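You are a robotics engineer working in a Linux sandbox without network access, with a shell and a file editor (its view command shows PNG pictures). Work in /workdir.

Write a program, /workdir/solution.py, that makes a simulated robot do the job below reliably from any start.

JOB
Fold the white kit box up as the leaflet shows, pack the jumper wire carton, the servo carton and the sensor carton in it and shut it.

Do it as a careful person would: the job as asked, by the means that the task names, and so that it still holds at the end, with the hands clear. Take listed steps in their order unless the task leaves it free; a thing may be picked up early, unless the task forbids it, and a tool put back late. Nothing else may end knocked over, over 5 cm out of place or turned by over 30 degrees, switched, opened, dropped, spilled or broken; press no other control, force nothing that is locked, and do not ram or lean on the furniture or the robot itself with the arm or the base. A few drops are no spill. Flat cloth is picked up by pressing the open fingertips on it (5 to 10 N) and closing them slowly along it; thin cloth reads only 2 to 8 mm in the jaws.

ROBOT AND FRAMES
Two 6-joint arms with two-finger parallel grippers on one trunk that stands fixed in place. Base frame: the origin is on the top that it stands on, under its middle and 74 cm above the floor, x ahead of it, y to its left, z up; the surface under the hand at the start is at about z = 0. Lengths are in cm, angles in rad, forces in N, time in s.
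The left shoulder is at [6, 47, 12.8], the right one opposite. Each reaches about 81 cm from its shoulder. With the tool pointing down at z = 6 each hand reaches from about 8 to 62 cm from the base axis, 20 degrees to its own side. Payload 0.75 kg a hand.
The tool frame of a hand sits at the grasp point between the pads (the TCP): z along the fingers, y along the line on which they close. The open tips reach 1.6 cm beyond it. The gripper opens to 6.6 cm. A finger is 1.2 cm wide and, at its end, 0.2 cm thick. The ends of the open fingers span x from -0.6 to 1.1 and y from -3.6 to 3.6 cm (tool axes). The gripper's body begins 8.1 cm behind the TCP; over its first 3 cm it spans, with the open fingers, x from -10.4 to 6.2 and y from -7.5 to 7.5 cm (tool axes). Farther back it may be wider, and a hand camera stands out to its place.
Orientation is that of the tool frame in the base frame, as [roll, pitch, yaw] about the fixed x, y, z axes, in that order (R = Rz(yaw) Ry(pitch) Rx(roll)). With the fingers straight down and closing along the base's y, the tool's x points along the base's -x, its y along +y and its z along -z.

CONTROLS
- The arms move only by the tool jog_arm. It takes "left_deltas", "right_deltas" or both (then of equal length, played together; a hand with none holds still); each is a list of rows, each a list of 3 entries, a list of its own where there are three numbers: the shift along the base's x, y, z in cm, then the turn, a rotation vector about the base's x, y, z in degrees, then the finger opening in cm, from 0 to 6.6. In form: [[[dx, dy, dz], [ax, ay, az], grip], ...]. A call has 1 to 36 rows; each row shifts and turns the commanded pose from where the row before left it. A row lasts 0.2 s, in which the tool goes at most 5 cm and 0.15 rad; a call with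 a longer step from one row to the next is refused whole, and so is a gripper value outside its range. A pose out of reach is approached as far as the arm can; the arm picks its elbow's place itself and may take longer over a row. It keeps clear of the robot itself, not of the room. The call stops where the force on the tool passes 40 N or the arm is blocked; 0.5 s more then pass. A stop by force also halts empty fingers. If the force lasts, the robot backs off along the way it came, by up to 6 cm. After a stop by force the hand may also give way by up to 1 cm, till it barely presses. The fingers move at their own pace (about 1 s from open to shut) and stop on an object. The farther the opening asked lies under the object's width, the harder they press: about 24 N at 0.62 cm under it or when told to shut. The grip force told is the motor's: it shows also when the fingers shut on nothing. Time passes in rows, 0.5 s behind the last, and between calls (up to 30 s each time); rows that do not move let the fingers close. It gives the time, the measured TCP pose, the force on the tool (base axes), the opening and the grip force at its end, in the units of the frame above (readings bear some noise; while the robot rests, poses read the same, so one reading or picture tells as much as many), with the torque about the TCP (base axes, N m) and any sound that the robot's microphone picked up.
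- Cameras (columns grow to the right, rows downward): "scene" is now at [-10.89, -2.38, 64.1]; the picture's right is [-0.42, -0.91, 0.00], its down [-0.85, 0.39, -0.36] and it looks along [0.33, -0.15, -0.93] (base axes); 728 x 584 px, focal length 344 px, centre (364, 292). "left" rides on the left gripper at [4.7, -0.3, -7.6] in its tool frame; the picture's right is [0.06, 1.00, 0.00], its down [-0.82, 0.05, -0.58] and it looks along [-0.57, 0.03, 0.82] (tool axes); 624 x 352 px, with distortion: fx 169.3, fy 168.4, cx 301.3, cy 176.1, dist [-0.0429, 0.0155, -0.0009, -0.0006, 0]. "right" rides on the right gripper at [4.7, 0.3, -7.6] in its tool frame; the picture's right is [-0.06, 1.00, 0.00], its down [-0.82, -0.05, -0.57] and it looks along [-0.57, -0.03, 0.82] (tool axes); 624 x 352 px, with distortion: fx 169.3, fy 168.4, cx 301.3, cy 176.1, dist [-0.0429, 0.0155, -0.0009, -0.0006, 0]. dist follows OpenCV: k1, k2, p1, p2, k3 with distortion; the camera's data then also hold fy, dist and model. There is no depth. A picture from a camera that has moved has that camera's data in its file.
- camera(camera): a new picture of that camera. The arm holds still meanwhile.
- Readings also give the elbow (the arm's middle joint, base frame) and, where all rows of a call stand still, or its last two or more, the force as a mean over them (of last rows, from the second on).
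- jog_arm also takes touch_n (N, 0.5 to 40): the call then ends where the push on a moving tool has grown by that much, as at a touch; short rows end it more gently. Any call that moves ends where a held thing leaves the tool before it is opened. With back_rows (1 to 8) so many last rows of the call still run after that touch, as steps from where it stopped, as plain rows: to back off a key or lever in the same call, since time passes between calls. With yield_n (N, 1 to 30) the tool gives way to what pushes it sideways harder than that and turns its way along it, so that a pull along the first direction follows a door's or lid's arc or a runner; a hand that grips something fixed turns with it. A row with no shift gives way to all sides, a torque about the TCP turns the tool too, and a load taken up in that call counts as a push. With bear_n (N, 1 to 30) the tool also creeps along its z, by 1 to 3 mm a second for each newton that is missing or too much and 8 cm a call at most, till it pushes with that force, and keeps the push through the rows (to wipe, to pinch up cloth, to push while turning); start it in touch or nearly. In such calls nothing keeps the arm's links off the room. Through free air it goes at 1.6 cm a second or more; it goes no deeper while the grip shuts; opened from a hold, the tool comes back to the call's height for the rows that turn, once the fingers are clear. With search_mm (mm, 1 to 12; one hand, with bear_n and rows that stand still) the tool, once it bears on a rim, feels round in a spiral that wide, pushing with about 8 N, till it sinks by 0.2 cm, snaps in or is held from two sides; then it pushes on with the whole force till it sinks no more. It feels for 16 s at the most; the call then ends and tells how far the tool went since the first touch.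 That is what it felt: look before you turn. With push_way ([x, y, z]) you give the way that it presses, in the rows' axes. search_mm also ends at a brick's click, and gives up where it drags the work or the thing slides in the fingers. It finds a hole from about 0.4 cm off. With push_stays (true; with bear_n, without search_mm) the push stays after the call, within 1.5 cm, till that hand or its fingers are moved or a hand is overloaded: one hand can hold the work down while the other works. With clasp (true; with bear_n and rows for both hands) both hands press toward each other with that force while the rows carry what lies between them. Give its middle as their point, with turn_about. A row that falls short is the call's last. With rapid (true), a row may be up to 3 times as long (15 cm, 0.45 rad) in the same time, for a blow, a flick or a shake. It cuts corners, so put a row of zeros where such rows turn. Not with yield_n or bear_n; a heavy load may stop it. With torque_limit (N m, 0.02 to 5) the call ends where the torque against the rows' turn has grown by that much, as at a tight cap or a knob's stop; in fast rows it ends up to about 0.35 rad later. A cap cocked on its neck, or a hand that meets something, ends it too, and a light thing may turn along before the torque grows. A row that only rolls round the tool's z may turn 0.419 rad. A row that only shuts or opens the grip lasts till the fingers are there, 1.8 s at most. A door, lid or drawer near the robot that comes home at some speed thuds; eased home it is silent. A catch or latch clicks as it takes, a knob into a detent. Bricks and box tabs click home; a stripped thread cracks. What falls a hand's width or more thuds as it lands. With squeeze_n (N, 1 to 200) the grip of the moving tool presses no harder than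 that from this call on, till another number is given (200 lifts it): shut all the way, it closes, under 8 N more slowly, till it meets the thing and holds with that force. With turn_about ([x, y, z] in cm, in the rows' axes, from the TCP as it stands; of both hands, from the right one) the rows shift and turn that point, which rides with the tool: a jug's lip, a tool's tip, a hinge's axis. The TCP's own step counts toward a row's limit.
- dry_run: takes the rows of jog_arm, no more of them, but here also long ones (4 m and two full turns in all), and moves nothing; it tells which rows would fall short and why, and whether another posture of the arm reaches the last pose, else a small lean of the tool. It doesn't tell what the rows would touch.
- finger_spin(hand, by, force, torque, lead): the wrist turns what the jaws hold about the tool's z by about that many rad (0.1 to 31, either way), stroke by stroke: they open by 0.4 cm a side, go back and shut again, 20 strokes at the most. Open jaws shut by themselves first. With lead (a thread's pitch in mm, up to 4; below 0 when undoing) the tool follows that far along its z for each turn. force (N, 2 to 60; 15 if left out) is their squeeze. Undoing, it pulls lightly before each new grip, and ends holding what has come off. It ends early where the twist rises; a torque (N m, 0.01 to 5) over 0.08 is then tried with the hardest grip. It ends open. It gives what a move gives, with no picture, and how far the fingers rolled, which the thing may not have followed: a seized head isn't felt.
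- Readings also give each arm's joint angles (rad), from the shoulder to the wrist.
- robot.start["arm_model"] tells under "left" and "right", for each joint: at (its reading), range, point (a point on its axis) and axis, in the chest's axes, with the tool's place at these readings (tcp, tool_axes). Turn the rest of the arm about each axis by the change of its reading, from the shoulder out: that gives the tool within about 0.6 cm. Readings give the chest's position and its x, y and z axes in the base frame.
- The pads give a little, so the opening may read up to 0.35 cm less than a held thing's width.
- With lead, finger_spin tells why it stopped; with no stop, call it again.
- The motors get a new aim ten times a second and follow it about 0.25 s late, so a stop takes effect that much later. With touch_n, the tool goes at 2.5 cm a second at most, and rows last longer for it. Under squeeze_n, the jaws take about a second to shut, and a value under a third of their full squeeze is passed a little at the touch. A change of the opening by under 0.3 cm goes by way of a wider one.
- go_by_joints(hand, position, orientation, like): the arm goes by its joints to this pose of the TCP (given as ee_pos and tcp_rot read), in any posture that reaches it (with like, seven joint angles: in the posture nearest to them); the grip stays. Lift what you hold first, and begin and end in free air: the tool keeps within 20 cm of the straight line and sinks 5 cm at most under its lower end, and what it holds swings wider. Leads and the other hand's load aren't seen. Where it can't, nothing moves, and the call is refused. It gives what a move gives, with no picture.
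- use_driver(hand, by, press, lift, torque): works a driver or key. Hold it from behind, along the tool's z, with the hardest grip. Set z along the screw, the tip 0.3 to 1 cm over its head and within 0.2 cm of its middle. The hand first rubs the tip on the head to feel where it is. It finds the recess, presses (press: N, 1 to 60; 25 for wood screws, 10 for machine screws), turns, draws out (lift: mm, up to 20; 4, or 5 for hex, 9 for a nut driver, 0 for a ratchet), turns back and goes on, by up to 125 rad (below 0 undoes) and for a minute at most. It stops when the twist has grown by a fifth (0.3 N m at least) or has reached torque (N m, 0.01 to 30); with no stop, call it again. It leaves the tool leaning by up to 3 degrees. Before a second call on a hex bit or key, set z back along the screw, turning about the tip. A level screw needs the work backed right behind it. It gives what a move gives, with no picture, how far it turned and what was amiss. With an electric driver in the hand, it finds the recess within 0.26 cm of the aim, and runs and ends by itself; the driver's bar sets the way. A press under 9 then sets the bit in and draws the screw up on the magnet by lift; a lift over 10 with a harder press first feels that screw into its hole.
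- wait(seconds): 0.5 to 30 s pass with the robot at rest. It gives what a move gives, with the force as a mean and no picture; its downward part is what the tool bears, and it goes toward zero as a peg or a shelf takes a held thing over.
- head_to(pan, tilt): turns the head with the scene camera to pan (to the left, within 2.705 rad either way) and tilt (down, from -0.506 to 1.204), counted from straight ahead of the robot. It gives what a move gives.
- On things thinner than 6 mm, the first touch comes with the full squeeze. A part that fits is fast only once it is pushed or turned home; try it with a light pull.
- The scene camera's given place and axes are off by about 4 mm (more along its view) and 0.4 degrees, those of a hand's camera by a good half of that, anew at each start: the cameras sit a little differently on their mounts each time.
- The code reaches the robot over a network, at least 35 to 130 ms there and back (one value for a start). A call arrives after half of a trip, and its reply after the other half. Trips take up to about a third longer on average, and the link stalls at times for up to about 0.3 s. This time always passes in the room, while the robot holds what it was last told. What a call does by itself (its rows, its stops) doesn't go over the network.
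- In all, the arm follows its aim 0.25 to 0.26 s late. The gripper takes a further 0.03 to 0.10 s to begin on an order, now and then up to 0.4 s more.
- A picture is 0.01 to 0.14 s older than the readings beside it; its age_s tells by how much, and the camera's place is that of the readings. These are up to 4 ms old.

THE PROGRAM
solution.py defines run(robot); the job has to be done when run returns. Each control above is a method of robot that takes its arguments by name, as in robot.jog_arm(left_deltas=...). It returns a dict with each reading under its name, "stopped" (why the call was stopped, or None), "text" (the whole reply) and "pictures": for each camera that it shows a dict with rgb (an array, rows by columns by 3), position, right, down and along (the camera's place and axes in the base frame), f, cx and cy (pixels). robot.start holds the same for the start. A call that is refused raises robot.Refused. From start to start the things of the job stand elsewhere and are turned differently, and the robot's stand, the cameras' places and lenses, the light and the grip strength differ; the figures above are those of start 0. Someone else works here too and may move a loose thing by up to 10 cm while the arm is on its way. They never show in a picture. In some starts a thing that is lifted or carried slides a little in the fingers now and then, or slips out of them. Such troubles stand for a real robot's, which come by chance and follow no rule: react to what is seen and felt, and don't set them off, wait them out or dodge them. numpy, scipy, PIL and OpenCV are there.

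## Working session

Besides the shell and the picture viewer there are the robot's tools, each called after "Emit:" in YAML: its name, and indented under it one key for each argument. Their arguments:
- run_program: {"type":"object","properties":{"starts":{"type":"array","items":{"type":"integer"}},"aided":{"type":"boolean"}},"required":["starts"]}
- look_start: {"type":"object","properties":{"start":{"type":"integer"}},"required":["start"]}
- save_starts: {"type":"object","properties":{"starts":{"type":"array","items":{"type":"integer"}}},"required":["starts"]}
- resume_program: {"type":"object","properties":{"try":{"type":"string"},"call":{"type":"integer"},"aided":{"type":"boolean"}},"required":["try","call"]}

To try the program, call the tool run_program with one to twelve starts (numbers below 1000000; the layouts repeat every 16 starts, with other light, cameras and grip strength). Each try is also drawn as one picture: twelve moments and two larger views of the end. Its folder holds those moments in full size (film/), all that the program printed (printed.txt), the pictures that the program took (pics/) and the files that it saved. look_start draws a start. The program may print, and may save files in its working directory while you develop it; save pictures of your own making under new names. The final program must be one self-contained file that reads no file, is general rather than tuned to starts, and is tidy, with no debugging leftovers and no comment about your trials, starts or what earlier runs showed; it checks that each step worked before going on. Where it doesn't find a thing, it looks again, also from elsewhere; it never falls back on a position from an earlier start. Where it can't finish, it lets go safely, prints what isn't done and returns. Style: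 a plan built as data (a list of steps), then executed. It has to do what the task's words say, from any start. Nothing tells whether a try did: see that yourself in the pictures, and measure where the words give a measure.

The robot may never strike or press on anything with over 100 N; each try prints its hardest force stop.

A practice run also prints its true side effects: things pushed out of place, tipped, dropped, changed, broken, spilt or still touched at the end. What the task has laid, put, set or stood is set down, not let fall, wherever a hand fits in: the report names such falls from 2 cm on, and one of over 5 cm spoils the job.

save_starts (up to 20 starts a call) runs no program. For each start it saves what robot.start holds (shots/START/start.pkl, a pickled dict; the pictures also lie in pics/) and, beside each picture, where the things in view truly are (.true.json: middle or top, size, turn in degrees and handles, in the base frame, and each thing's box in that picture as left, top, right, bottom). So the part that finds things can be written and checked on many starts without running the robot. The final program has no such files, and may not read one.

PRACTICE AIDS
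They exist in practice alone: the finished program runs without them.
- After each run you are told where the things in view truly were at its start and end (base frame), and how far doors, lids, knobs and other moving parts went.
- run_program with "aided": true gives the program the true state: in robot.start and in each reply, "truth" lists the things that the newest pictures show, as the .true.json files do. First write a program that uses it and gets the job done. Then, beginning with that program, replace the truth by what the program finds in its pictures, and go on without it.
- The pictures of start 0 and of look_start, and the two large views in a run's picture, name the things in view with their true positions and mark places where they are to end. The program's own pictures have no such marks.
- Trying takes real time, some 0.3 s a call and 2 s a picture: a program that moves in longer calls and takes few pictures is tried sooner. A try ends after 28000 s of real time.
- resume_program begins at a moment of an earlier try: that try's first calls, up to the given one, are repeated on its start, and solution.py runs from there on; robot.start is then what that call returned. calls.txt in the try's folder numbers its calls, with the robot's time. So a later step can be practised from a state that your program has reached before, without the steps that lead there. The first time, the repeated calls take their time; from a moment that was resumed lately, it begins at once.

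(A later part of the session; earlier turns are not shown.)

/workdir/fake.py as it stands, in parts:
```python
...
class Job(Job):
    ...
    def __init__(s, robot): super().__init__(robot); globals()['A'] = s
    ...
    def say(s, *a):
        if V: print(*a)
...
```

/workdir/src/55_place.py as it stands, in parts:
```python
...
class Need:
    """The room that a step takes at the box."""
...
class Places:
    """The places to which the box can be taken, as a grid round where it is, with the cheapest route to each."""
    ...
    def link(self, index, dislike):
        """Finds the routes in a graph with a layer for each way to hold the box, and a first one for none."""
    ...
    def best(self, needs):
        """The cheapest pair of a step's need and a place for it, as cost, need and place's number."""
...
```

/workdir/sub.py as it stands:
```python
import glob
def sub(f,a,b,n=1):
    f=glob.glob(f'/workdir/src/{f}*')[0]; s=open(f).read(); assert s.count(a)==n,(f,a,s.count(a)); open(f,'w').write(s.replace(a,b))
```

```bash
cd /workdir && cat src/55_place.py src/58_job.py
```

```text
# ---------------------------------------------------------------- where to put the box for a step

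AMPLE = 2.5  # more room than this is of no use


class Way:
    """One way to do a part of a step: each hand's telling poses, what it is worth at best, and its settings."""

    def __init__(self, poses, worth=AMPLE, **settings):
        self.poses, self.worth = poses, worth
        self.__dict__.update(settings)


def rooms_of(ways, room, shifts):
    """The room that each way leaves, for each shift of the box."""
    known = {}
    for way in ways:
        for hand, poses in way.poses.items():
            if id(poses) not in known:
                known[id(poses)] = room.for_hand(hand, poses, shifts)
    return np.array([np.min([known[id(poses)] for poses in way.poses.values()], 0).clip(max=AMPLE) + way.worth - AMPLE
                     for way in ways])


class Need:
    """The room that a step takes at the box."""

    def __init__(self, step, job):
        site = job.site
        self.step, self.box, self.parts = step, site.box, step.parts(job)
        self.points = thinned(np.vstack([panel_points(site.box.folded(folds)) for folds in [{}] + step.shapes(site)]))
        self.spoilt = [place - self.box.place for place in job.mishaps[str(step)]]

    def mishaps(self, shifts):
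        """How often the step has failed near each shift of the box."""
        return sum(np.linalg.norm((shifts.moves - move) / (3.5, 3.5, 10), axis=1) < 1 for move in self.spoilt)

    def room(self, room, shifts=STAY):
        """The least room that is left at each shift. The card needs less of it than the hands."""
        card = room.for_box(self.box, self.points, shifts)
        return np.min([np.maximum(card, 0.7 + 0.5 * card)] + [rooms_of(ways, room, shifts).max(0) for ways in self.parts], 0)

    def ways(self, room, shifts=STAY):
        """The best way for each part, at one place."""
        return [ways[np.argmax(rooms_of(ways, room, shifts))] for ways in self.parts]

    def ground(self, ways=None):
        """The points near the table that the box and the hands pass."""
        poses = [pose for way in ways or [ways[0] for ways in self.parts] for poses in way.poses.values() for pose in poses]
        points = np.vstack([self.points] + [gripper(pose).points for pose in poses])
        return points[points[:, 2] < 3.5]


def gaps(points, shifts, name, lying):
    """How far a carton lies from the points, for each shift of them."""
    length, width, _ = CARTONS[name].size
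    spine = lying.p + np.outer((-0.5, 0, 0.5), turn(Z, lying.yaw) @ X) * (length - width + 1)
    return spatial.cKDTree(points[:, :2]).query(shifts.undone(spine)[..., :2])[0].min(1) - width / 2 - 0.5


def crowding(points, shifts, cartons):
    """How many cartons lie among the points, for each shift of them."""
    return sum(gaps(points, shifts, *carton) < 1.5 for carton in cartons.items())


class Places:
    """The places to which the box can be taken, as a grid round where it is, with the cheapest route to each."""

    def __init__(self, site, room, cartons, dislike):
        self.site, self.room, self.cartons, box = site, room, cartons, site.box
        here = vec(*box.centre[:2], (box.yaw + 90) % 180 - 90)
        axes = [step * np.arange(min(0, math.ceil((low - at) / step)), max(0, (high - at) // step) + 1)
                for at, (low, high, step) in zip(here, ((0, 38, 2), (-28, 28, 2), (-45, 45, 7)))]
        grid = np.stack(np.meshgrid(*axes, indexing="ij"), -1)
        self.shifts = Shifts(box.centre, grid)
        self.here = np.argmin(np.abs(self.shifts.moves).sum(1))
        # The box is best square to the robot, and where its walls won't shut the trunk in.
        u, v, _ = site.own(self.shifts.undone(np.zeros((1, 3)))[:, 0]).T
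        self.astray = 0.6 * np.abs(self.shifts.moves[:, 2] + here[2]) + 300 * ((abs(u) < 12) & (v > -25) & (v < 12))
        self.points, self.carriers = thinned(panel_points(box)), carriers(site)
        self.link(np.arange(len(u)).reshape(grid.shape[:3]), dislike)

    def link(self, index, dislike):
        """Finds the routes in a graph with a layer for each way to hold the box, and a first one for none."""
        free = self.room.for_box(self.site.box, self.points, self.shifts)
        toll = 1 + 12 * np.maximum(0, 2 - free) + 3 * crowding(self.points, self.shifts, self.cartons)
        toll += 30 * (free < min(0.5, free[self.here] - 0.2))
        passable, count, edges = free > min(-0.4, free[self.here] - 0.2), index.size, []
        padded = np.pad(index, 1, constant_values=-1)
        for layer, (way, room) in enumerate(zip(self.carriers, rooms_of(self.carriers, self.room, self.shifts)), 1):
            held = np.append(passable & (room > 0.8), False)
            nodes = np.flatnonzero(held)
            edges += [(nodes, nodes + layer * count, np.full(len(nodes), way.cost + dislike(way))),
                      (nodes + layer * count, nodes, np.ones(len(nodes)))]
            for step in itertools.product((-1, 0, 1), repeat=3):
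                if any(step) and (way.turns or not step[2]):
                    ends = np.roll(padded, step, (0, 1, 2))[1:-1, 1:-1, 1:-1].ravel()[nodes]
                    a, b = nodes[held[ends]], ends[held[ends]]
                    edges.append((a + layer * count, b + layer * count, 2 * norm(step) * (toll[b] + AMPLE - room[b])))
        a, b, cost = (np.concatenate(column) for column in zip(*edges))
        graph = sparse.csr_matrix((cost, (a, b)), shape=(count * (len(self.carriers) + 1),) * 2)
        cost, self.before = sparse.csgraph.dijkstra(graph, indices=self.here, return_predecessors=True)
        self.cost = cost[:count]

    def best(self, needs):
        """The cheapest pair of a step's need and a place for it, as cost, need and place's number."""
        order, best = np.argsort(self.cost)[:np.isfinite(self.cost).sum()], (np.inf,)
        for batch in np.split(order, range(1, len(order), 400)):
            shifts = Shifts(self.site.box.centre, self.shifts.moves[batch])
            for need in needs:
                if self.cost[batch[0]] < best[0]:
                    room = need.room(self.room, shifts)
                    cost = (self.cost[batch] + 20 * (AMPLE - room) + 150 * np.maximum(0, 1.2 - room)
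                            + 1000 * (room < 0.3)
                            + self.astray[batch] + 25 * crowding(need.ground(), shifts, self.cartons)
                            + 25 * need.mishaps(shifts))
                    best = min(best, (cost.min(), need, batch[np.argmin(cost)]), key=lambda option: option[0])
        return best

    def route(self, place):
        """The legs to a place: each a way to hold the box and the moves that it passes."""
        nodes, count = [place], len(self.cost)
        while nodes[0] != self.here:
            nodes.insert(0, self.before[nodes[0]])
        return [(self.carriers[layer - 1], self.shifts.moves[np.array(list(run)) % count])
                for layer, run in itertools.groupby(nodes, lambda node: node // count) if layer]


def pressing(site, hand, u, v, lean=32, lean_u=0):
    """The pose in which a hand's shut fingertips rest on flat card, as it leans toward its own end of the box."""
    end = site.end(hand)
    axes = slant(90 * end, lean_u, lean * end)
    return site.pose(vec(u, v, 2 * HALF + sole(axes)), axes)


def carriers(site):
    """The ways to take hold of the box: to pinch a wall that stands, or to press on the card and drag it."""
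    def pinch(hand, point, yaw):
        return Way({hand: [site.pose(point, slant(yaw), 3.0)]}, name=(hand, *point, yaw), turns=True, pinched=True, cost=20)

    def drag(spots, cost):
        poses = {hand: [pressing(site, hand, *spot)] for hand, spot in spots.items()}
        return Way(poses, name=tuple(spots.items()), turns=len(spots) > 1, pinched=False, cost=cost)

    ways = [drag({site.back: (0, 18, 16)}, 45)] if site.box.lid_angle < 5 else []
    if site.fold("front") > 80:
        return ways + [pinch(site.front, vec(0, -8.3, 2.8), yaw) for yaw in (0, 180)]
    for s, hand in itertools.product((1, -1), HANDS):
        if site.fold("side", s) > 70:
            ways += [pinch(hand, vec(9.15 * s, 0, 3), yaw) for yaw in (90, -90)]
    return ways + [drag({site.back: (2, 4, 16)}, 35), drag({site.front: (2, 3, 25)}, 35),
                   drag({site.back: (2, 22, 20), site.front: (2, -5, 32)}, 35),
                   drag({site.back: (2, 20, 20), site.front: (4, -17, 32)}, 40)]

# ---------------------------------------------------------------- looking about, moving the box and the cartons

HEAD = [(0, 1.2), (0.35, 1.1), (-0.35, 1.1), (0, 0.95)]  # pan and tilt, the usual one first
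CARRY = 8.3  # how high a carton is lifted
LEANS = (0, 22, -22)  # of a hand that takes a carton
Load = namedtuple("Load", "name hand origin")


def lid(back, top):
    return {"back": back, "lid": top}


AJAR = lid(42, 47)  # how a lid stands that has been shut and has sprung open


def grasp(lying, flip, lean, grip):
    """The pose that has the fingers on a carton's long sides."""
    axes = turn(Z, lying.yaw + flip) @ slant(0, lean)
    return Pose(lying.p + 0.7 * Z - axes @ TIP, axes, grip)


class Job(Hands):
    """What all steps share."""

    def __init__(self, robot):
        super().__init__(robot)
        self.head, self.packed = None, set()
        self.mishaps = defaultdict(list)  # for each step, the places of the box at which it has failed
        self.shunned = Counter()  # how often each way to carry the box has failed

    def surveys(self):
        """Views of the table from the head with the hands out of the way: the usual one, then others."""
        for hand in HANDS * 2:
            with suppress(Trouble):
                self.park(hand)
        for aim in HEAD:
            if aim != self.head:
                self.call("head_to", pan=aim[0], tilt=aim[1])
                self.head = aim
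            yield self.survey()

    def begin(self):
        """Finds the blank, the table and what stands on it, and learns from the blank how the hands are off."""
        for hand in HANDS:
            self.anchor(hand)
        self.move({hand: sweep(hand, self.pose(hand), parked(hand)) for hand in HANDS}, 4)
        self.expect_at(WORK)
        survey = self.find_box(reach=99, turns=range(0, 360, 3))
        self.find_cartons(survey.view, CARTONS)
        known = survey.outlines(self.box) + [hull(cast(survey.view, carton_solid(*one).points)) for one in self.cartons.items()]
        table = survey.table()
        self.room = Room(table, survey.heights(table, known))
        self.belief.see("scene", survey.view)
        for hand in HANDS:
            self.calibrate(hand)

    def calibrate(self, hand):
        site = self.site
        end = site.end(hand)
        for height, yaw, u in ((18, 180, 4), (11, 90 * end, 11), (8, 180 - 45 * end, -3)):
            poses = [site.pose(vec(u + du, v * end, height), slant(yaw, 0, 15 * end), OPEN)
                     for v in (9, 15, 21, 27, 33) for du in (0, -6, 6, 12)]
            pose = next((pose for pose in poses if self.clearance(hand, pose) > 1.8), None)
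            if pose:
                self.travel(hand, pose)
                self.look(hand, slide=0)
        self.park(hand)

    def expect_at(self, place, cm=0.7):
        for key, value, doubt in zip(("x", "y", "yaw"), place, (cm, cm, 3 * cm)):
            self.belief.expect(key, value, doubt)

    def find_box(self, shapes=(), reach=14, turns=range(-36, 37, 3)):
        """Looks for the box round where it was and, unless it shows well there, everywhere and in the other shapes.
        Gives the survey that shows it."""
        for survey in self.surveys():
            best = (*survey.find_box(self.box, reach, turns), {})
            if best[0] < 0.6 and reach < 99:
                others = [(*survey.find_box(self.box.folded(shape), 99, turns), shape) for shape in ({}, *shapes)]
                self.say("   others", [round(float(one[0]), 2) for one in [best] + others])  # DEV
                best = max([best] + [one for one in others if one[0] > 1.15 * best[0] + 0.04], key=lambda one: one[0])
            score, place, shape = best
            self.say(f"   find {score:.2f}", np.round(place, 1), shape or "")  # DEV
            if score > 0.22:
                self.assume(shape, 10)
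                if norm((place - self.box.place)[:2]) > 1.3 or abs(place[2] - self.box.yaw) > 3.5:
                    self.expect_at(place)
                return survey
        raise Trouble("the box can't be found")

    def find_cartons(self, view, names):
        for name in names:
            lying = find_carton(view, name)
            if lying and not (name in self.packed and np.abs(self.box.own(lying.p)).max() < 8):
                self.packed.discard(name)
                self.cartons[name] = lying

    def seek(self, name):
        """Looks about for a carton whose place isn't known."""
        views = (survey.view for survey in self.surveys())
        while name not in self.cartons:
            view = next(views, None)
            if not view:
                raise Trouble(f"the {name} can't be found")
            self.find_cartons(view, [name])

    def locate(self, shapes=()):
        """Finds the box and the cartons anew. The box may have taken one of the shapes."""
        view = self.find_box(shapes).view
        if self.box.lid_angle > 150 and shows_cartons(view, self.box):
            self.assume(AJAR, 10)
            view = self.find_box().view
        self.look("scene", [{}, *shapes], view, 0.5)
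        self.find_cartons(view, CARTONS)
        self.show("located")  # DEV

    def make_room(self, steps):
        """Brings the box to where one of the steps can be done. Gives that step and the ways to do its parts."""
        for tried in range(14):
            places = Places(self.site, self.room, self.cartons, lambda way: 6 * tried + 25 * self.shunned[way.name])
            _, need, place = places.best([Need(step, self) for step in steps])
            legs, there = places.route(place), Shifts(self.box.centre, places.shifts.moves[place])
            self.say(f"plan {need.step} room {need.room(self.room, there)[0]:.1f} move {there.moves[0]} legs {[len(m) for _, m in legs]}")  # DEV
            if need.room(self.room, there)[0] < 0.3:
                raise Trouble(f"there is no room for {need.step}")
            ways = need.ways(self.room, there)
            passed = Shifts(self.box.centre, np.vstack([moves for _, moves in legs] + [there.moves]))
            taken = np.vstack([*passed.of(places.points), there.of(need.ground(ways))[0]])
            in_the_way = [name for name, lying in self.cartons.items() if gaps(taken, STAY, name, lying)[0] < 1.2]
            if in_the_way:
                self.put_aside(in_the_way[0], taken)
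                self.locate()
            elif legs:
                self.carry_box(*legs[0])
            else:
                return need.step, ways
        raise Trouble("the box won't go where it should")

    def carry_box(self, way, moves):
        """Takes hold of the box and leads it through the moves."""
        box = self.box
        self.shunned[way.name] += 1
        for hand, (pose,) in way.poses.items():
            if way.pinched:
                self.pinch(hand, pose)
            else:
                self.press(hand, carried(pose, box, self.box), force=15)
        places = [Box(*(box.place + move)) for move in moves[1:]]
        paths = {hand: [carried(pose, box, place)._replace(grip=0) for place in places] for hand, (pose,) in way.poses.items()}
        drag = moves[-1] - moves[max(0, len(moves) - 3)]
        pushes = {hand: self.arms[hand].push + 3 * vec(*drag[:2], 0) / (norm(drag[:2]) + 0.1) for hand in paths}
        self.move(paths, 1.0, None if way.pinched else pushes, free=False)
        self.show("carried", *paths)  # DEV
        self.expect_at(places[-1].place, 1)
        for hand, path in paths.items():
            last = path[-1]._replace(grip=3) if way.pinched else self.pose(hand)
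            self.stroke(hand, *[last] * 3 * way.pinched, lifted(last, 4))
        self.locate()
        self.shunned[way.name] -= norm((self.box.place - places[-1].place) / (2, 2, 7)) < 1

    def grasps(self, name):
        """The ways to take a carton where it lies: hand, flip and lean, with the room that they leave."""
        lying = self.cartons[name]
        things = panel_solids(self.box) + [carton_solid(*one) for one in self.cartons.items() if one[0] != name]
        for hand, flip, lean in itertools.product(HANDS, (0, 180), LEANS):
            poses = [lifted(grasp(lying, flip, lean, OPEN), height) for height in (0, CARRY)]
            room = min(AMPLE, 1 + self.room.for_hand(hand, poses)[0], 1.5 + off_things(hand, poses[0], things))
            if room > 0.8:
                yield hand, flip, lean, room - abs(lean) / 60

    def put_aside(self, name, taken):
        """Takes a carton to a free spot, far out of the way of the taken points."""
        lying, site, options = self.cartons[name], self.site, []
        spots = GROUND[::6, ::6].reshape(-1, 3)
        others = [carton_solid(*one).points for one in self.cartons.items() if one[0] != name]
        free = np.min([Room.read(self.room.table, spots), Room.read(self.room.space, spots + Z),
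                       *(spatial.cKDTree(points[:, :2]).query(spots[:, :2])[0] - 1 for points in [taken] + others)], 0)
        spots = spots[free > CARTONS[name].size[0] / 2 + 3]
        shifts = Shifts(lying.p, [(*(spot - lying.p)[:2], angle) for spot in spots for angle in (0, 45, -45, 90, -90)])
        out = np.repeat(np.minimum(-site.mirror * spots[:, 1] - 0.1 * np.abs(spots[:, 0] - 22), 42), 5)
        for hand, flip, lean, room in self.grasps(name):
            rooms = self.room.for_hand(hand, [lifted(grasp(lying, flip, lean, OPEN), z) for z in (0, CARRY)], shifts)
            worth = 20 * np.minimum(rooms, 2) + 20 * room + out - np.abs(shifts.moves[:, 2]) / 45 - 999 * (rooms < 1)
            options += [(worth[k], hand, flip, lean, k) for k in np.argsort(-worth)[:1] if worth[k] > -500]
        if not options:
            raise Trouble(f"the {name} can't be put out of the way")
        _, hand, flip, lean, k = max(options)
        goal = Lying(lying.p + shifts.moves[k] * (1, 1, 0), lying.yaw + shifts.moves[k, 2])
        self.say("   aside", name, hand, flip, lean, goal)  # DEV
        self.pick(hand, name, flip, lean)
        self.travel(hand, lifted(grasp(goal, flip, lean, 0), CARRY))
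        self.set_down(hand, grasp(goal, flip, lean, OPEN))
        self.cartons[name] = goal

    def pick(self, hand, name, flip, lean):
        lying = self.cartons[name]
        self.travel(hand, lifted(grasp(lying, flip, lean, OPEN), 6))
        near = find_carton(self.view(hand), name)
        self.say("   near", near, self.things.get(name, {}).get("centre"), self.things.get(name, {}).get("yaw"))  # DEV
        if not near or norm(near.p - lying.p) > 3:
            raise Trouble(f"the {name} isn't where it was")
        lying = near._replace(yaw=lying.yaw + (near.yaw - lying.yaw + 90) % 180 - 90)
        self.stroke(hand, *[lifted(grasp(lying, flip, lean, OPEN), z) for z in (3, 0)], *[grasp(lying, flip, lean, 0)] * 4, step=1.5)
        self.show("gripped", hand)  # DEV
        if not self.has_carton(hand, name):
            raise Trouble(f"the fingers have missed the {name}")
        self.load = Load(name, hand, grasp(lying, flip, lean, OPEN))
        del self.cartons[name]
        self.stroke(hand, lifted(grasp(lying, flip, lean, 0), CARRY), step=2)

    def has_carton(self, hand, name):
        return abs(self.arms[hand].gap - CARTONS[name].size[1] + 0.1) < 0.6

    def set_down(self, hand, pose):
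        """Lowers the carton in the fingers to the pose, and opens them as that has it."""
        if not self.has_carton(hand, self.load.name):
            raise Trouble(f"the {self.load.name} has slipped out")
        self.stroke(hand, *[lifted(pose, z, 0) for z in (5, 0, 0)], step=1.5, push=-2 * Z)
        self.show("down", hand)  # DEV
        self.load = None
        self.stroke(hand, pose, pose, pose, lifted(pose, CARRY), step=2)

    def scoop(self, hand, edge, pushes, out, axes, down):
        """Lifts a flat panel so that it stays ajar: a fingertip on the table presses against its edge, till the card
        gives way a little, and takes it along the given places of the edge, pushing as told at each."""
        def pose(point):
            return self.site.pose(point + (sole(axes) - HALF) * Z, axes, OPEN, out)

        def sunk():
            return (self.fingertip(hand, out) - edge[0]) @ out

        self.hover(hand, pose(edge[0] + 0.55 * out), 2)
        self.land(hand, pose(edge[0] + 0.55 * out))
        landed = self.pose(hand)
        self.say("   touch", self.fingertip(hand, out) - edge[0])  # DEV
        self.belief.touch(self.arms[hand], (self.site.at(self.fingertip(hand, out)) - landed.p) @ landed.R, sole(axes) - 0.05)
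        self.stroke(hand, *[pose(edge[0] - 0.1 * out)] * 3, push=self.site.R @ pushes[0] - down * Z)
        self.show("pressed", hand, other(hand), finger=out)  # DEV
        self.stroke(hand, *[pose(point + sunk() * out) for point in edge[1:]], push=pushes @ self.site.R.T, step=1.2)
        self.stroke(hand, pose(edge[-1] + 1.3 * unit(edge[-1] - edge[0] + 6 * out)), step=0.7)
        self.belief.loosen({"x": 0.3, "y": 0.3, "yaw": 1})

    def clear_hands(self):
        """Puts back what is carried, and lets go with both hands, the one that works before the one that holds."""
        if self.load and self.has_carton(self.load.hand, self.load.name):
            with suppress(Trouble):
                self.travel(self.load.hand, lifted(self.load.origin, CARRY, 0))
                self.set_down(self.load.hand, self.load.origin)
        self.load = None
        for hand in sorted(HANDS, key=lambda hand: -self.arms[hand].push[2]):
            with suppress(Trouble):
                self.back_off(hand)
```

```bash
cd /workdir && cat src/90_main.py src/60_steps.py; cat t16.py; cat fake.py | head -80
```

```text
# ---------------------------------------------------------------- the plan

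# The groups are done in this order, the steps within a group in any.
PLAN = [
    [Bend("side", s, crease=9.15, width=5.11, top=152, seconds=30, rest=93) for s in (1, -1)],
    [Ear(s, end) for end in (1, -1) for s in (1, -1)],
    [RaiseFront()],
    [RollFront()],
    [Pack("jumper wire carton", -3.3, 1.2)],
    [Pack("servo carton", 3.2, 4.2)],
    [Pack("sensor carton", 3.2, -3.0)],
    [Bend("wing", s, crease=8.7, width=4.05, top=160, seconds=25, rest=100) for s in (1, -1)],
    [Bend("flap", 0, crease=30.04, width=4.22, top=122, seconds=0.5, rest=63)],
    [Lid()],
]
TRIES = 7  # for each step


def undone(job):
    """The steps that are left, in their groups."""
    return [left for group in PLAN if (left := [step for step in group if not step.done(job)])]


def attempt(job, steps):
    """Tries one of the steps, and looks at what has come of it."""
    step = steps[0]
    try:
        step, ways = job.make_room(steps)
        job.say(f"== {step}", *[f"{k}={v:.1f}" if isinstance(v, float) else f"{k}={v}" for way in ways for k, v in vars(way).items() if k not in ("poses", "held", "along")])  # DEV
        step.do(job, *ways)
    except Trouble as trouble:
        print(f"Trouble with {step}: {trouble}.")
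        job.show("trouble", *HANDS)  # DEV
        job.clear_hands()
    job.locate(step.outcomes(job.site))
    if not step.done(job):
        job.mishaps[str(step)].append(job.box.place)


def run(robot):
    job = Job(robot)
    try:
        job.begin()
        while undone(job) and all(len(places) < TRIES for places in job.mishaps.values()):
            attempt(job, undone(job)[0])
    except Trouble as trouble:
        print(f"Giving up: {trouble}.")
        job.clear_hands()
    left = ", ".join(str(step) for group in undone(job) for step in group)
    print(f"Not done: {left}." if left else "The box is folded, packed and shut.")

# ---------------------------------------------------------------- folding the walls

SCOOPS = [(1.1, 6), (1.25, 9), (1, 2), (1.25, 6), (1.1, 9)]  # for each try, the push's factor and the force on the table


class Step:
    """A step tells the ways to do each of its parts, the shapes that the box passes on the way, and those in which it
    may be left. It is judged by what the box then looks like."""

    def shapes(self, site):
        return []

    def outcomes(self, site):
        return []


def with_holders(site, ways, holders, worse=0.05):
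    """Each way of a working hand, joined with those poses of the other hand that hold the card and leave it room.
    Each pose is worth so much less than the one before."""
    joined, panels = [], panel_solids(site.box)
    holders = [(hand, [pose, lifted(pose, 6)], 2.7 + off_things(hand, pose, panels)) for hand, pose in holders]
    for way in ways:
        (worker, work), = way.poses.items()
        for k, (hand, held, free) in enumerate(holder for holder in holders if holder[0] != worker):
            room = min(between_hands({worker: pose, hand: held[0]}) for pose in work)
            joined.append(Way(**{**vars(way), "poses": {worker: work, hand: held}, "hand": worker, "held": held[0],
                                 "worth": min(way.worth - worse * k, 2 * room, free)}))
    return joined


class Bend(Step):
    """A panel is lifted off the table and bent over so far that it springs back to where it should rest."""

    LIFT = [2, 5, 10, 17, 25, 33, 41, 49]
    PUSHES = [11, 11, 11.5, 11.5, 10.5, 9, 7, 5]
    # Where the other hand holds the card down, and how it leans; the nearer to the crease the better.
    HOLDS = {"side": [(4, 38, 10), (4, 32, 10)],
             "wing": [(2, 44, 15), (3.2, 32, 15), (5.2, 32, 10), (5.2, 44, 10)],
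             "flap": [(22.7, 44, 0), (21.2, 38, 0), (20, 32, 0)]}

    def __init__(self, part, s, crease, width, top, seconds, rest):
        self.part, self.s, self.crease, self.width = part, s, crease, width
        self.top, self.seconds, self.rest = top, seconds, rest
        self.out = s * X if s else Y

    def __str__(self):
        return "the " + {1: "far ", -1: "near ", 0: ""}[self.s] + self.part

    def done(self, job):
        return (job.site.fold(self.part, self.s) > self.rest - 14 or job.box.lid_angle > 25
                or any(job.box.folds[ear] > 70 for ear in self.ears(job.site)))

    def ears(self, site):
        return [name for name in FOLDS if PANELS[name].parent == site.name(self.part, self.s)]

    def shapes(self, site):
        return [{site.name(self.part, self.s): angle} for angle in (12, 45, 90)]

    def outcomes(self, site):
        return [{site.name(self.part, self.s): angle} for angle in (0, 20, 40, 60) if angle < self.rest - 14]

    def axes(self, way, lean):
        along = way.along * (lean - 7)
        return slant(way.yaw, self.s * lean, along) if self.s else slant(way.yaw, 0, lean)

    def pose(self, site, way, degrees, beyond):
        """The pose that has the outer fingertip under the panel."""
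        point = swing(way.hinge, self.out, degrees, self.width + beyond, 0.1)
        return site.pose(point, self.axes(way, way.lean), 3.0 if degrees < 103 else 2.2, self.out)

    def parts(self, job):
        site, ways = job.site, []
        for hand, offset, lean, flip in itertools.product((site.back, site.front), (0, 4), (26, 16), (0, 180)):
            end = site.end(hand)
            if self.s:
                v = 23.3 + 0.7 * offset * end if self.part == "wing" else offset * end
                way = Way({}, hinge=vec(self.crease * self.s, v, HALF), yaw=90 * end + flip, along=0.6 * end, lean=lean)
                spots = [(-u * self.s, v, tilt, -away * self.s) for u, tilt, away in self.HOLDS[self.part]]
            elif end > 0:
                way = Way({}, hinge=vec(offset, self.crease, HALF), yaw=180 + flip, along=0, lean=lean)
                spots = [(offset, *hold) for hold in self.HOLDS[self.part]]
            else:
                continue
            edges = [swing(way.hinge, self.out, angle, self.width + 0.6) for angle in (0, self.LIFT[-1])]
            work = [site.pose(edge, self.axes(way, 7), OPEN, self.out) for edge in edges]
            work += [self.pose(site, way, *at) for at in ((40, 1.5), (4, 1), (80, -0.9), (self.top, -0.9))]
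            way.poses, way.worth = {hand: work}, AMPLE - offset / 40 - (26 - lean) / 30 - flip / 900
            holders = [(other(hand), pressing(site, other(hand), *spot)) for spot in spots]
            ways += with_holders(site, [way], holders, 0.05 if self.part == "side" else 0.25)
        return [ways]

    def do(self, job, way):
        def pose(degrees, beyond=-0.9):
            return self.pose(job.site, way, degrees, beyond)

        hand, name, along = way.hand, job.site.name(self.part, self.s), np.cross(Z, self.out)
        job.press(other(hand), way.held, 6 * self.out, 21)
        way.hinge = way.hinge + along * ((job.fingertip(other(hand)) - way.hinge) @ along)
        edge = [swing(way.hinge, self.out, angle, self.width) for angle in [0] + self.LIFT]
        pushes = np.array([-push * swing(0, self.out, angle / 2, 1) for angle, push in zip(self.LIFT, self.PUSHES)])
        for more, down in SCOOPS:
            start = max(4, job.box.folds[name] - 12)
            if start < 10:
                job.scoop(hand, edge, more * pushes, self.out, self.axes(way, 7), down)
                job.stroke(hand, pose(40, 1.5), pose(20, 1.2), step=1.5)
            else:
                job.travel(hand, pose(start, 2))
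            job.stroke(hand, pose(start, 1), *map(pose, np.arange(start, 100, 8)), pose(100))
            job.look(hand, [{name: 0}, {name: 92}])
            job.show("scooped")  # DEV
            if job.box.folds[name] > 35:
                break
            job.lift(hand)
        else:
            raise Trouble("its edge can't be caught")
        job.stroke(hand, *map(pose, np.linspace(106, self.top, 8)))
        for _ in range(7):
            tip = job.fingertip(hand, self.out) - way.hinge
            short = self.top - 3 - math.degrees(math.atan2(tip[2], tip @ self.out))
            job.show(f"over {-short:.1f}", hand, finger=self.out)  # DEV
            if short < 0 or job.strain() > 33:
                break
            job.bear(hand, 3.5 * job.site.R @ swing(0, self.out, self.top + 90, 1))
        job.call("wait", seconds=self.seconds)
        job.assume({name: self.rest - 0.6 * max(short, 0)})
        job.assume({ear: -38 for ear in self.ears(job.site)}, 5)
        back = 0.45 * self.top
        job.stroke(hand, *map(pose, np.linspace(self.top - 10, back, 6)), pose(back, 1.5), step=2)
        job.park(hand)
        job.lift(other(hand), 6)


class Ear(Step):
    """An ear is pinched and turned about its crease."""

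    TOP, SECONDS = 150, 20

    def __init__(self, s, end):
        self.s, self.end, self.part = s, end, "back ear" if end > 0 else "front ear"

    def __str__(self):
        return "the " + ("far " if self.s > 0 else "near ") + self.part

    def done(self, job):
        return job.site.fold(self.part, self.s) > 70

    def pose(self, site, way, degrees, grip, side=89):
        ear = named(self.part, self.s)
        shape = Box(0, 0, 0, {named("side", self.s): side, ear: degrees})
        axes = shape.frames[ear][0] @ frame(-self.s * X, -self.s * self.end * way.flip * Z)
        return site.pose(shape.on(ear, (12.1 * self.s, 12.4 * self.end, 0)), axes, grip)

    def parts(self, job):
        site, ways = job.site, []
        for hand, flip in itertools.product(HANDS, (1, -1)):
            way = Way({}, AMPLE - 0.1 * (flip < 0) - 0.2 * (site.end(hand) != self.end), flip=flip)
            angles = np.linspace(site.fold(self.part, self.s), self.TOP, 7)
            way.poses = {hand: [self.pose(site, way, angle, 2.6) for angle in angles]}
            ways.append(way)
        spots = {site.front: [(-3 * self.s, -11.2, 32), (-3 * self.s, -17, 32), (-5 * self.s, -17, 44)],
                 site.back: [(-3 * self.s, 11.2, 20), (-3 * self.s, 18, 20), (-5 * self.s, 24, 32)]}
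        return [with_holders(site, ways, [(hand, pressing(site, hand, *spot)) for hand in HANDS for spot in spots[hand]])]

    def do(self, job, way):
        def pose(degrees, grip=0):
            return self.pose(job.site, way, degrees, grip)

        hand, name, side = way.hand, job.site.name(self.part, self.s), job.site.name("side", self.s)
        job.press(other(hand), way.held)
        job.belief.loosen({name: 2 + 5 * len(job.mishaps[str(self)]), side: 2})
        job.hover(hand, pose(job.box.folds[name], 4.6), 4)
        start = job.box.folds[name]
        job.pinch(hand, self.pose(job.site, way, start, 4.6, job.box.folds[side]))
        job.assume({name: 10}, 20)
        job.stroke(hand, *map(pose, np.linspace(start + 10, self.TOP, 18)), step=1.2)
        job.call("wait", seconds=self.SECONDS)
        job.show("top", hand)  # DEV
        if not job.has_card(hand):
            raise Trouble("it has slipped out")
        job.assume({name: 90, side: 90}, 2)
        job.stroke(hand, *map(pose, np.linspace(self.TOP - 10, 90, 6)), *[pose(90, 2.6)] * 3, lifted(pose(90, 2.6), 4), step=1.2)
        job.park(hand)
        job.lift(other(hand), 6)


def front(wall, top, inner):
    return {"front": wall, "top": top, "inner": inner}


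def on_inner_wall(u, folds, along, under=0.2):
    """The point on the inner wall's outer face, so far from its crease."""
    return Box(0, 0, 0, front(*folds)).on("inner", (u, -14.45 - along, -under))


def front_ways(site, stops):
    """The ways to work at the front, through stops of place, lean and opening, with the floor held down."""
    ways = [Way({site.front: [site.pose(vec(0, v, z), slant(yaw, 0, lean), grip, -Y) for v, z, lean, grip in stops]},
                AMPLE - yaw / 900, yaw=yaw) for yaw in (0, 180)]
    return with_holders(site, ways, [(site.back, pressing(site, site.back, 0, 5, lean)) for lean in (22, 28, 34)])


class RaiseFront(Step):
    """The front wall is raised by the inner wall's edge, so that the crease under the top strip gives way first."""

    LIFT = [(0, 0, 0), (0, 1, 1), (0, 2.5, 2.5), (0, 5, 5), (1, 9, 9), (4, 13, 13), (9, 20, 14), (15, 32, 14), (22, 48, 14),
            (28, 62, 14)]
    PUSHES = [9, 9, 9, 8.5, 6.5, 5, 4, 4, 4]
    OVER = [(0, 5, 2), (8, 14, 4), (20, 22, 8), (41, 34, 12), (60, 48, 14), (76, 62, 14), (86, 72, 14)]

    def __str__(self):
        return "the front wall"

    def done(self, job):
        return job.box.folds["front"] > 25

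    def shapes(self, site):
        return [front(28, 62, 14), front(4, 13, 13)]

    def outcomes(self, site):
        return [front(0, 0, 0), front(39, 31, 0)]

    def parts(self, job):
        return [front_ways(job.site, [(-20, 0.1, -7, OPEN), (-11, 9, -7, OPEN), (-17, 9.5, -28, 3),
                                      (-20.6, 0.7, -28, 3), (-6, 11, -28, 3)])]

    def do(self, job, way):
        def pose(point):
            return job.site.pose(point, slant(way.yaw, 0, -28), 3, -Y)

        hand = way.hand
        job.press(other(hand), way.held, -5 * Y, 20)
        u = job.fingertip(other(hand))[0]
        over = [on_inner_wall(u, folds, max(3.8, 4.15 - 0.2 * k)) for k, folds in enumerate(self.OVER)]
        edge = [on_inner_wall(u, folds, 4.95, 0) for folds in self.LIFT]
        for more, down in SCOOPS:
            job.scoop(hand, edge, more * np.outer(self.PUSHES, Y), -Y, slant(way.yaw, 0, -7), down)
            job.stroke(hand, *[pose(vec(u, v, z)) for v, z in ((-17, 9.5), (-20.5, 5.5), (-20.6, 0.7))], step=2)
            job.show("ajar")  # DEV
            job.stroke(hand, *map(pose, over))
            job.look(hand, [front(0, 0, 0), front(89, 66, 10)])
            job.show("scooped")  # DEV
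            if job.box.folds["front"] > 45:
                break
            job.lift(hand)
        else:
            raise Trouble("its edge can't be caught")
        job.call("wait", seconds=2)
        job.assume(front(39, 31, 0))
        job.stroke(hand, *map(pose, over[:1:-1]), step=1.5)
        job.lift(hand, 4)
        job.park(hand)
        job.lift(other(hand), 6)


class RollFront(Step):
    """One finger backs the front wall while the other turns the inner wall in over the ears. Both walls are then
    pinched low down and rocked till the tabs click into the floor."""

    # The three creases, then how far from its crease the inner wall is pushed.
    ROLL = [(70, 55, 12, 4), (86, 80, 15, 3.8), (86, 95, 25, 3.5), (86, 95, 48, 3.2), (86, 92, 62, 3.2)]
    ROCKS = [(-4, 7, -6, 10), (-6, 10, -6, 13), (-6, 12, -8, 14), (-8, 14, -10, 14)]  # the leans, for each new pinch

    def __str__(self):
        return "the inner wall"

    def done(self, job):
        return job.box.folds["inner"] > 80

    def outcomes(self, site):
        return [front(39, 31, 0), front(52, 56, 32), front(52, 56, 58)]

    def parts(self, job):
        return [front_ways(job.site, [(-18.5, 3.5, -25, 4.4), (-9.7, 3.4, -25, 5.8), (-9.3, 3, -6, 2.8), (-9, 2.8, 0, 4.2),
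                                      (-9, 1.6, 5, 4.2), (-9, 1.4, -12, 1), (-9, 1.4, 12, 1)])]

    def do(self, job, way):
        def roll(wall, top, inner, along):
            inner = max(inner, now[2])
            tip = on_inner_wall(u, (wall, top, inner), along)
            lean = np.interp(wall + top + inner, (206, 229, 240), (25, 17, 6))
            gap = 5.8 if wall + inner > 65 else 4.4
            if wall > 65 and top + inner > 100:
                gap = np.clip((tip[1] + 9.05 + 3.5 / math.tan(wall * DEG)) / math.cos(lean * DEG), 1.2, 5)
            return job.site.pose(tip, slant(way.yaw, 0, -lean), gap, Y)

        def low(grip, lean, z=1.4):
            return job.site.pose(vec(u, -9.0 + max(grip, 1.4) / 2, z), slant(way.yaw, 0, lean), grip)

        hand, clicks = way.hand, job.clicks
        job.press(other(hand), way.held)
        u, now = job.fingertip(other(hand))[0], [job.box.folds[name] for name in front(0, 0, 0)]
        job.travel(hand, roll(now[0] - 16, now[1] - 10, 0, 4))
        job.look(hand)
        job.assume(front(52, 56, max(45, now[2])), 10)
        for stop in [(*now, 4)] + self.ROLL:
            job.stroke(hand, roll(*stop), step=0.6)
            job.show(str(np.round(stop)), hand, finger=Y)  # DEV
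        job.stroke(hand, *[low(4.2, 0, 2.8)] * 3, *[low(4.2, 5)] * 2)
        job.stroke(hand, *[low(grip, 5) for grip in (3.4, 2.6, 1.8, 1.0, 0, 0)])
        job.show("shut", hand)  # DEV
        for leans in self.ROCKS:
            for lean in leans:
                if job.clicks == clicks:
                    job.stroke(hand, *[low(0, lean)] * 2)
                    job.show(f"rock {lean}", hand)  # DEV
            if job.clicks > clicks:
                job.assume(front(90, 85, 95), 2)
                break
            eased = job.arms[hand].gap + 0.8
            job.stroke(hand, *[low(eased, 5, job.fingertip(hand)[2])] * 3, *[low(eased, 5, 1.2)] * 2, *[low(0, 5, 1.2)] * 4)
            job.show("again", hand)  # DEV
        job.stroke(hand, *[low(3, 0)] * 4, low(3, 0, 7.5))
        job.park(hand)
        job.lift(other(hand), 6)
import sys
sys.argv=['x']; __name__='lib'
exec(open('fake.py').read())
_att=attempt
def attempt(job,steps):
    if len(steps)==1 and 'front ear' in str(steps[0]): raise RuntimeError('x')
    _att(job,steps)
sim(9)
job=A
_print(job.box.place)
P=Places(job.site,job.room,job.cartons,lambda w:0); need=Need(undone(job)[0][0],job)
pl=P.shifts.moves+job.box.place
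ok=np.isfinite(P.cost); _print('reach',ok.sum(),len(ok),pl[ok].min(0),pl[ok].max(0))
r=need.room(job.room,P.shifts); free=job.room.for_box(job.box,P.points,P.shifts); trap=P.astray>=300
for k in np.argsort(-r*ok*~trap)[:4]: _print(pl[k],r[k].round(2),free[k].round(2),P.cost[k])
xs,ys=np.unique(pl[:,0]),np.unique(pl[:,1])
for name,val in (('room',np.where(trap,-9,r)),('reach',ok*1.0)):
    _print(name,'y=',ys[6::1].round())
    for x in xs[1:10][::-1]: _print('%3.0f'%x,' '.join('%4.1f'%max(-3,val[(pl[:,0]==x)&(pl[:,1]==y)].max()) for y in ys[6::1]))
import os
"""offline kinematic run of the whole plan: python3 fake.py [-v] layouts"""
import sys, glob, pickle, time, traceback
src = "".join(l for f in sorted(glob.glob('/workdir/src/[0-9][0-9]_*.py')) for l in open(f) if not l.endswith("# REAL\n"))
exec(compile(src, 'solution', 'exec'))
np.set_printoptions(precision=1, suppress=True, linewidth=200)
ROOMS = pickle.load(open('/workdir/rooms.pkl', 'rb')); V = '-v' in sys.argv
_print = print; OUT = []
def print(*a): OUT.append(" ".join(map(str, a)))
def find_carton(view, name, base=0): return A.cartons.get(name)
class Job(Job):
    things = {}; rows = 0; moved = 0; asides = 0
    def __init__(s, robot): super().__init__(robot); globals()['A'] = s
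    def begin(s):
        c, yaw, L, table, H = s.robot.layout; s.room = Room(table, H); s.belief.x[:3] = c[0], c[1], yaw; s.cartons = {n: Lying(*l) for n, l in L.items()}
        for h in HANDS: s.move({h: [parked(h)]}); s.arms[h].known = True
        for h in HANDS: s.calibrate(h)
    def call(s, control, **a): return s.reply
    def look(s, cam, shapes=(), **k):
        if shapes: s.assume(shapes[-1])
        return 1
    def view(s, cam): pass
    def bear(s, *a): pass
    def has_card(s, h): return True
    def lean_on(s, *a): pass
    def locate(s, shapes=()):
        for h in HANDS: s.park(h)
        s.belief.x[:3] += RNG.normal(size=3) * (0.3, 0.3, 0.8)
    def carry_box(s, *a): s.moved += 1; super().carry_box(*a)
    def put_aside(s, *a): s.asides += 1; super().put_aside(*a)
    def show(s, *a, **k):
        if a[0] == "shut": s.clicks += 1
    def say(s, *a):
        if V: print(*a)
    def rooms(s, tag, h, poses):
        o = other(h); print("   room", tag, h, "hands %.1f room %.1f spare %.2f low %.1f things %.1f" % (min(between_hands({h: p, o: s.pose(o)}) for p in poses), s.room.for_hand(h, poses)[0], min(spare(joints(h, p.p, p.R)) for p in poses), min(gripper(p).points[:, 2].min() for p in poses), min(off_things(h, p, panel_solids(s.box)) for p in poses)), "tip", s.site.own(tip_of(poses[-1])), [f.name + str(f.lineno) for f in traceback.extract_stack()[-5:-1]])
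    def pick(s, hand, name, *a): s.width = CARTONS[name].size[1]; super().pick(hand, name, *a); 
    def set_down(s, *a): super().set_down(*a); s.width = 0
    width = 0
    def move(s, paths, step=3.0, push=None, lead=1.0, free=True, **o):
        for h, p in paths.items():
            path = trace(s.pose(h), list(p), step); s.rows += len(path) + 3
            if min(spare(joints(h, q.p, q.R)) for q in path) < -0.03: raise Trouble("reach " + str([f.name + str(f.lineno) for f in traceback.extract_stack()[-5:-1]]))
            a = s.arms[h]; a.q = joints(h, path[-1].p, path[-1].R); a.aim = path[-1]; a.gap = max(s.width, path[-1].grip)
            a.push = np.zeros(3) if not push else np.reshape(push[h], (-1, 3))[-1]
Belief.touch = lambda *a: None
TRIES = 2; RNG = np.random.default_rng(int(os.environ.get('SEED', 0)))
class Bot:
    class Refused(Exception): pass
def sim(k):
    OUT.clear(); r = Bot(); r.start = pickle.load(open(f'/workdir/shots/{k}/start.pkl', 'rb')); r.layout = ROOMS[k]; t0 = time.time()
    try: run(r)
    except Exception: print(traceback.format_exc()[-700:])
    return f"-- {k}: {A.moved} moves {A.asides} asides {A.rows / 5:.0f}s cpu {time.time() - t0:.0f}s " + "\n".join(o[:230] for o in OUT)
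if __name__ == "__main__":
    import multiprocessing as mp
    for o in mp.Pool(2).imap(sim, [int(a) for a in sys.argv[1:] if a != '-v'] or range(16)): _print(o, flush=True)
```

```bash
cd /workdir && mkdir -p bak/c6 && cp src/* bak/c6/ && cat > ed6.py <<'EOF'
from sub import sub
sub('55', '''    def __init__(self, site, room, cartons, dislike):''', '''    def __init__(self, site, room, cartons, dislike, squeeze):''')
sub('55', '''+ 300 * ((abs(u) < 12)''', '''+ CRAMPED * ((abs(u) < 12)''')
sub('55', '''grid.shape[:3]), dislike)''', '''grid.shape[:3]), dislike, squeeze)''')
sub('55', '''    def link(self, index, dislike):
        """Finds the routes in a graph with a layer for each way to hold the box, and a first one for none."""''', '''    def link(self, index, dislike, squeeze):
        """Finds the routes in a graph with a layer for each way to hold the box, and a first one for none.
        On them the card may be pressed aside by the squeeze."""''')
sub('55', '''free > min(-0.4, free[self.here] - 0.2), index.size''', '''free > min(-squeeze, free[self.here] - 0.2), index.size''')
sub('55', '''(room > 0.8), False)''', '''(room > 0.9 - squeeze / 4), False)''')
sub('55', '''+ 1000 * (room < 0.3)''', '''+ CRAMPED * (room < 0.3)''')
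sub('55', '''AMPLE = 2.5  # more room than this is of no use
''', '''AMPLE = 2.5  # more room than this is of no use
CRAMPED = 1500  # the cost of a place at which a step can't be done
''')
sub('58', '''            places = Places(self.site, self.room, self.cartons, lambda way: 6 * tried + 25 * self.shunned[way.name])
            _, need, place = places.best([Need(step, self) for step in steps])
''', '''            needs = [Need(step, self) for step in steps]
            for squeeze in (0.4, 1.0, 1.8):
                places = Places(self.site, self.room, self.cartons, lambda way: 6 * tried + 25 * self.shunned[way.name], squeeze)
                cost, need, place = places.best(needs)
                if cost < CRAMPED:
                    break
''')
sub('58', '''self.say(f"plan {need.step} room''', '''self.say(f"plan {need.step} sq {squeeze} cost {cost:.0f} room''')
EOF
python3 ed6.py && (time SEED=0 OMP_NUM_THREADS=1 python3 fake.py -v 9 8 | grep -E '^(--|plan|Trouble|Giving|Not|The box|Trace|  File)' | cut -c1-150)
```

```text
-- 9: 14 moves 2 asides 895s cpu 88s plan the far side sq 0.4 cost 153 room 0.9 move [2. 0. 0.] legs [2]
plan the far side sq 0.4 cost 84 room 0.9 move [0. 0. 0.] legs []
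plan the near side sq 0.4 cost 89 room 1.1 move [  4.   2. -21.] legs [5]
plan the near side sq 0.4 cost 26 room 1.2 move [0. 0. 0.] legs []
plan the near back ear sq 0.4 cost 155 room 1.0 move [-4.  2. 21.] legs [5]
plan the near back ear sq 0.4 cost 79 room 1.0 move [0. 0. 0.] legs []
plan the far back ear sq 0.4 cost 180 room 0.6 move [  6.   2. -21.] legs [5]
plan the far back ear sq 0.4 cost 137 room 0.6 move [0. 0. 0.] legs []
plan the far front ear sq 1.0 cost 1260 room 1.3 move [  2. -22.   7.] legs [15, 3]
plan the near front ear sq 1.0 cost 1285 room 1.3 move [  2. -24.  14.] legs [14, 5]
plan the far front ear sq 1.0 cost 1295 room 1.2 move [  2. -24.  14.] legs [14, 5]
plan the far front ear sq 0.4 cost 235 room 1.3 move [ 2. -6. -7.] legs [2, 3]
plan the far front ear sq 0.4 cost 142 room 1.2 move [ 0. -4. -7.] legs [3]
plan the far front ear sq 0.4 cost 29 room 1.2 move [0. 0. 0.] legs []
plan the near front ear sq 0.4 cost 98 room 1.2 move [0. 0. 7.] legs [2]
plan the near front ear sq 0.4 cost 60 room 1.1 move [0. 0. 0.] legs []
plan the front wall sq 0.4 cost 63 room 1.0 move [0. 0. 0.] legs []
plan the inner wall sq 0.4 cost 109 room 1.2 move [-2.  2.  0.] legs [2]
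plan the inner wall sq 0.4 cost 65 room 1.0 move [0. 0. 0.] legs []
plan the jumper wire carton sq 0.4 cost 91 room 1.2 move [0. 2. 0.] legs [2]
plan the jumper wire carton sq 0.4 cost 36 room 1.2 move [0. 0. 0.] legs []
plan the servo carton sq 0.4 cost 48 room 1.1 move [0. 0. 0.] legs []
plan the sensor carton sq 0.4 cost 59 room 1.1 move [0. 0. 0.] legs []
plan the far wing sq 0.4 cost 126 room 1.0 move [ 0. -2.  0.] legs [2]
plan the far wing sq 0.4 cost 118 room 0.7 move [0. 0. 0.] legs []
plan the near wing sq 0.4 cost 142 room 1.3 move [  2.  -6. -14.] legs [4]
plan the near wing sq 0.4 cost 49 room 1.1 move [0. 0. 0.] legs []
plan the flap sq 0.4 cost 102 room 1.3 move [ 0. -4. -7.] legs [3]
plan the flap sq 0.4 cost 26 room 1.2 move [0. 0. 0.] legs []
plan the lid sq 0.4 cost 187 room 1.0 move [ 6. -8. 21.] legs [6]
plan the lid sq 0.4 cost 48 room 1.2 move [0. 0. 0.] legs []
The box is folded, packed and shut.
-- 8: 8 moves 3 asides 786s cpu 61s plan the near side sq 0.4 cost 101 room 1.3 move [-2. 16.  0.] legs [10]
plan the near side sq 0.4 cost 103 room 1.3 move [-2. 16.  0.] legs [10]
plan the near side sq 0.4 cost 28 room 1.2 move [0. 0. 0.] legs []
plan the far side sq 0.4 cost 49 room 1.7 move [-4.  2.  7.] legs [3]
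plan the far side sq 0.4 cost 18 room 1.9 move [0. 0. 0.] legs []
plan the far back ear sq 0.4 cost 32 room 2.4 move [ 6.  0. -7.] legs [4]
plan the far back ear sq 0.4 cost 1 room 2.5 move [0. 0. 0.] legs []
plan the near back ear sq 0.4 cost 56 room 2.1 move [-4.  0. 28.] legs [5]
plan the near back ear sq 0.4 cost 26 room 2.1 move [0. 0. 0.] legs []
plan the far front ear sq 0.4 cost 183 room 1.5 move [  4. -16. -28.] legs [10]
plan the far front ear sq 0.4 cost 21 room 1.5 move [0. 0. 0.] legs []
plan the near front ear sq 0.4 cost 91 room 1.7 move [ 2. -4.  7.] legs [3]
plan the near front ear sq 0.4 cost 60 room 1.8 move [ 2. -4.  7.] legs [3]
plan the near front ear sq 0.4 cost 21 room 1.7 move [0. 0. 0.] legs []
plan the front wall sq 0.4 cost 35 room 2.3 move [0. 0. 0.] legs []
plan the front wall sq 0.4 cost 13 room 2.2 move [0. 0. 0.] legs []
plan the inner wall sq 0.4 cost 16 room 2.1 move [0. 0. 0.] legs []
plan the jumper wire carton sq 0.4 cost 25 room 1.6 move [0. 0. 0.] legs []
plan the servo carton sq 0.4 cost 20 room 1.9 move [0. 0. 0.] legs []
plan the sensor carton sq 0.4 cost 14 room 2.2 move [0. 0. 0.] legs []
plan the far wing sq 0.4 cost 26 room 1.6 move [0. 0. 0.] legs []
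plan the near wing sq 0.4 cost 31 room 2.5 move [  0.  -8. -14.] legs [5]
plan the near wing sq 0.4 cost 0 room 2.5 move [0. 0. 0.] legs []
plan the flap sq 0.4 cost 3 room 2.4 move [0. 0. 0.] legs []
plan the lid sq 0.4 cost 54 room 1.7 move [ 2. -8.  0.] legs [6]
plan the lid sq 0.4 cost 16 room 1.8 move [0. 0. 0.] legs []
The box is folded, packed and shut.
real	1m29.089s
user	2m21.063s
sys	0m6.167s
```

```bash
cd /workdir && ./mk && cp -r src /tmp/src_077 && (nohup sh -c 'for s in 1 2 3; do SEED=$s OMP_NUM_THREADS=1 python3 fake.py 9 8 15 3 6 7; done; SEED=4 OMP_NUM_THREADS=1 python3 fake.py' > fake2.txt 2>&1 &)
```

```text
(no output)
```

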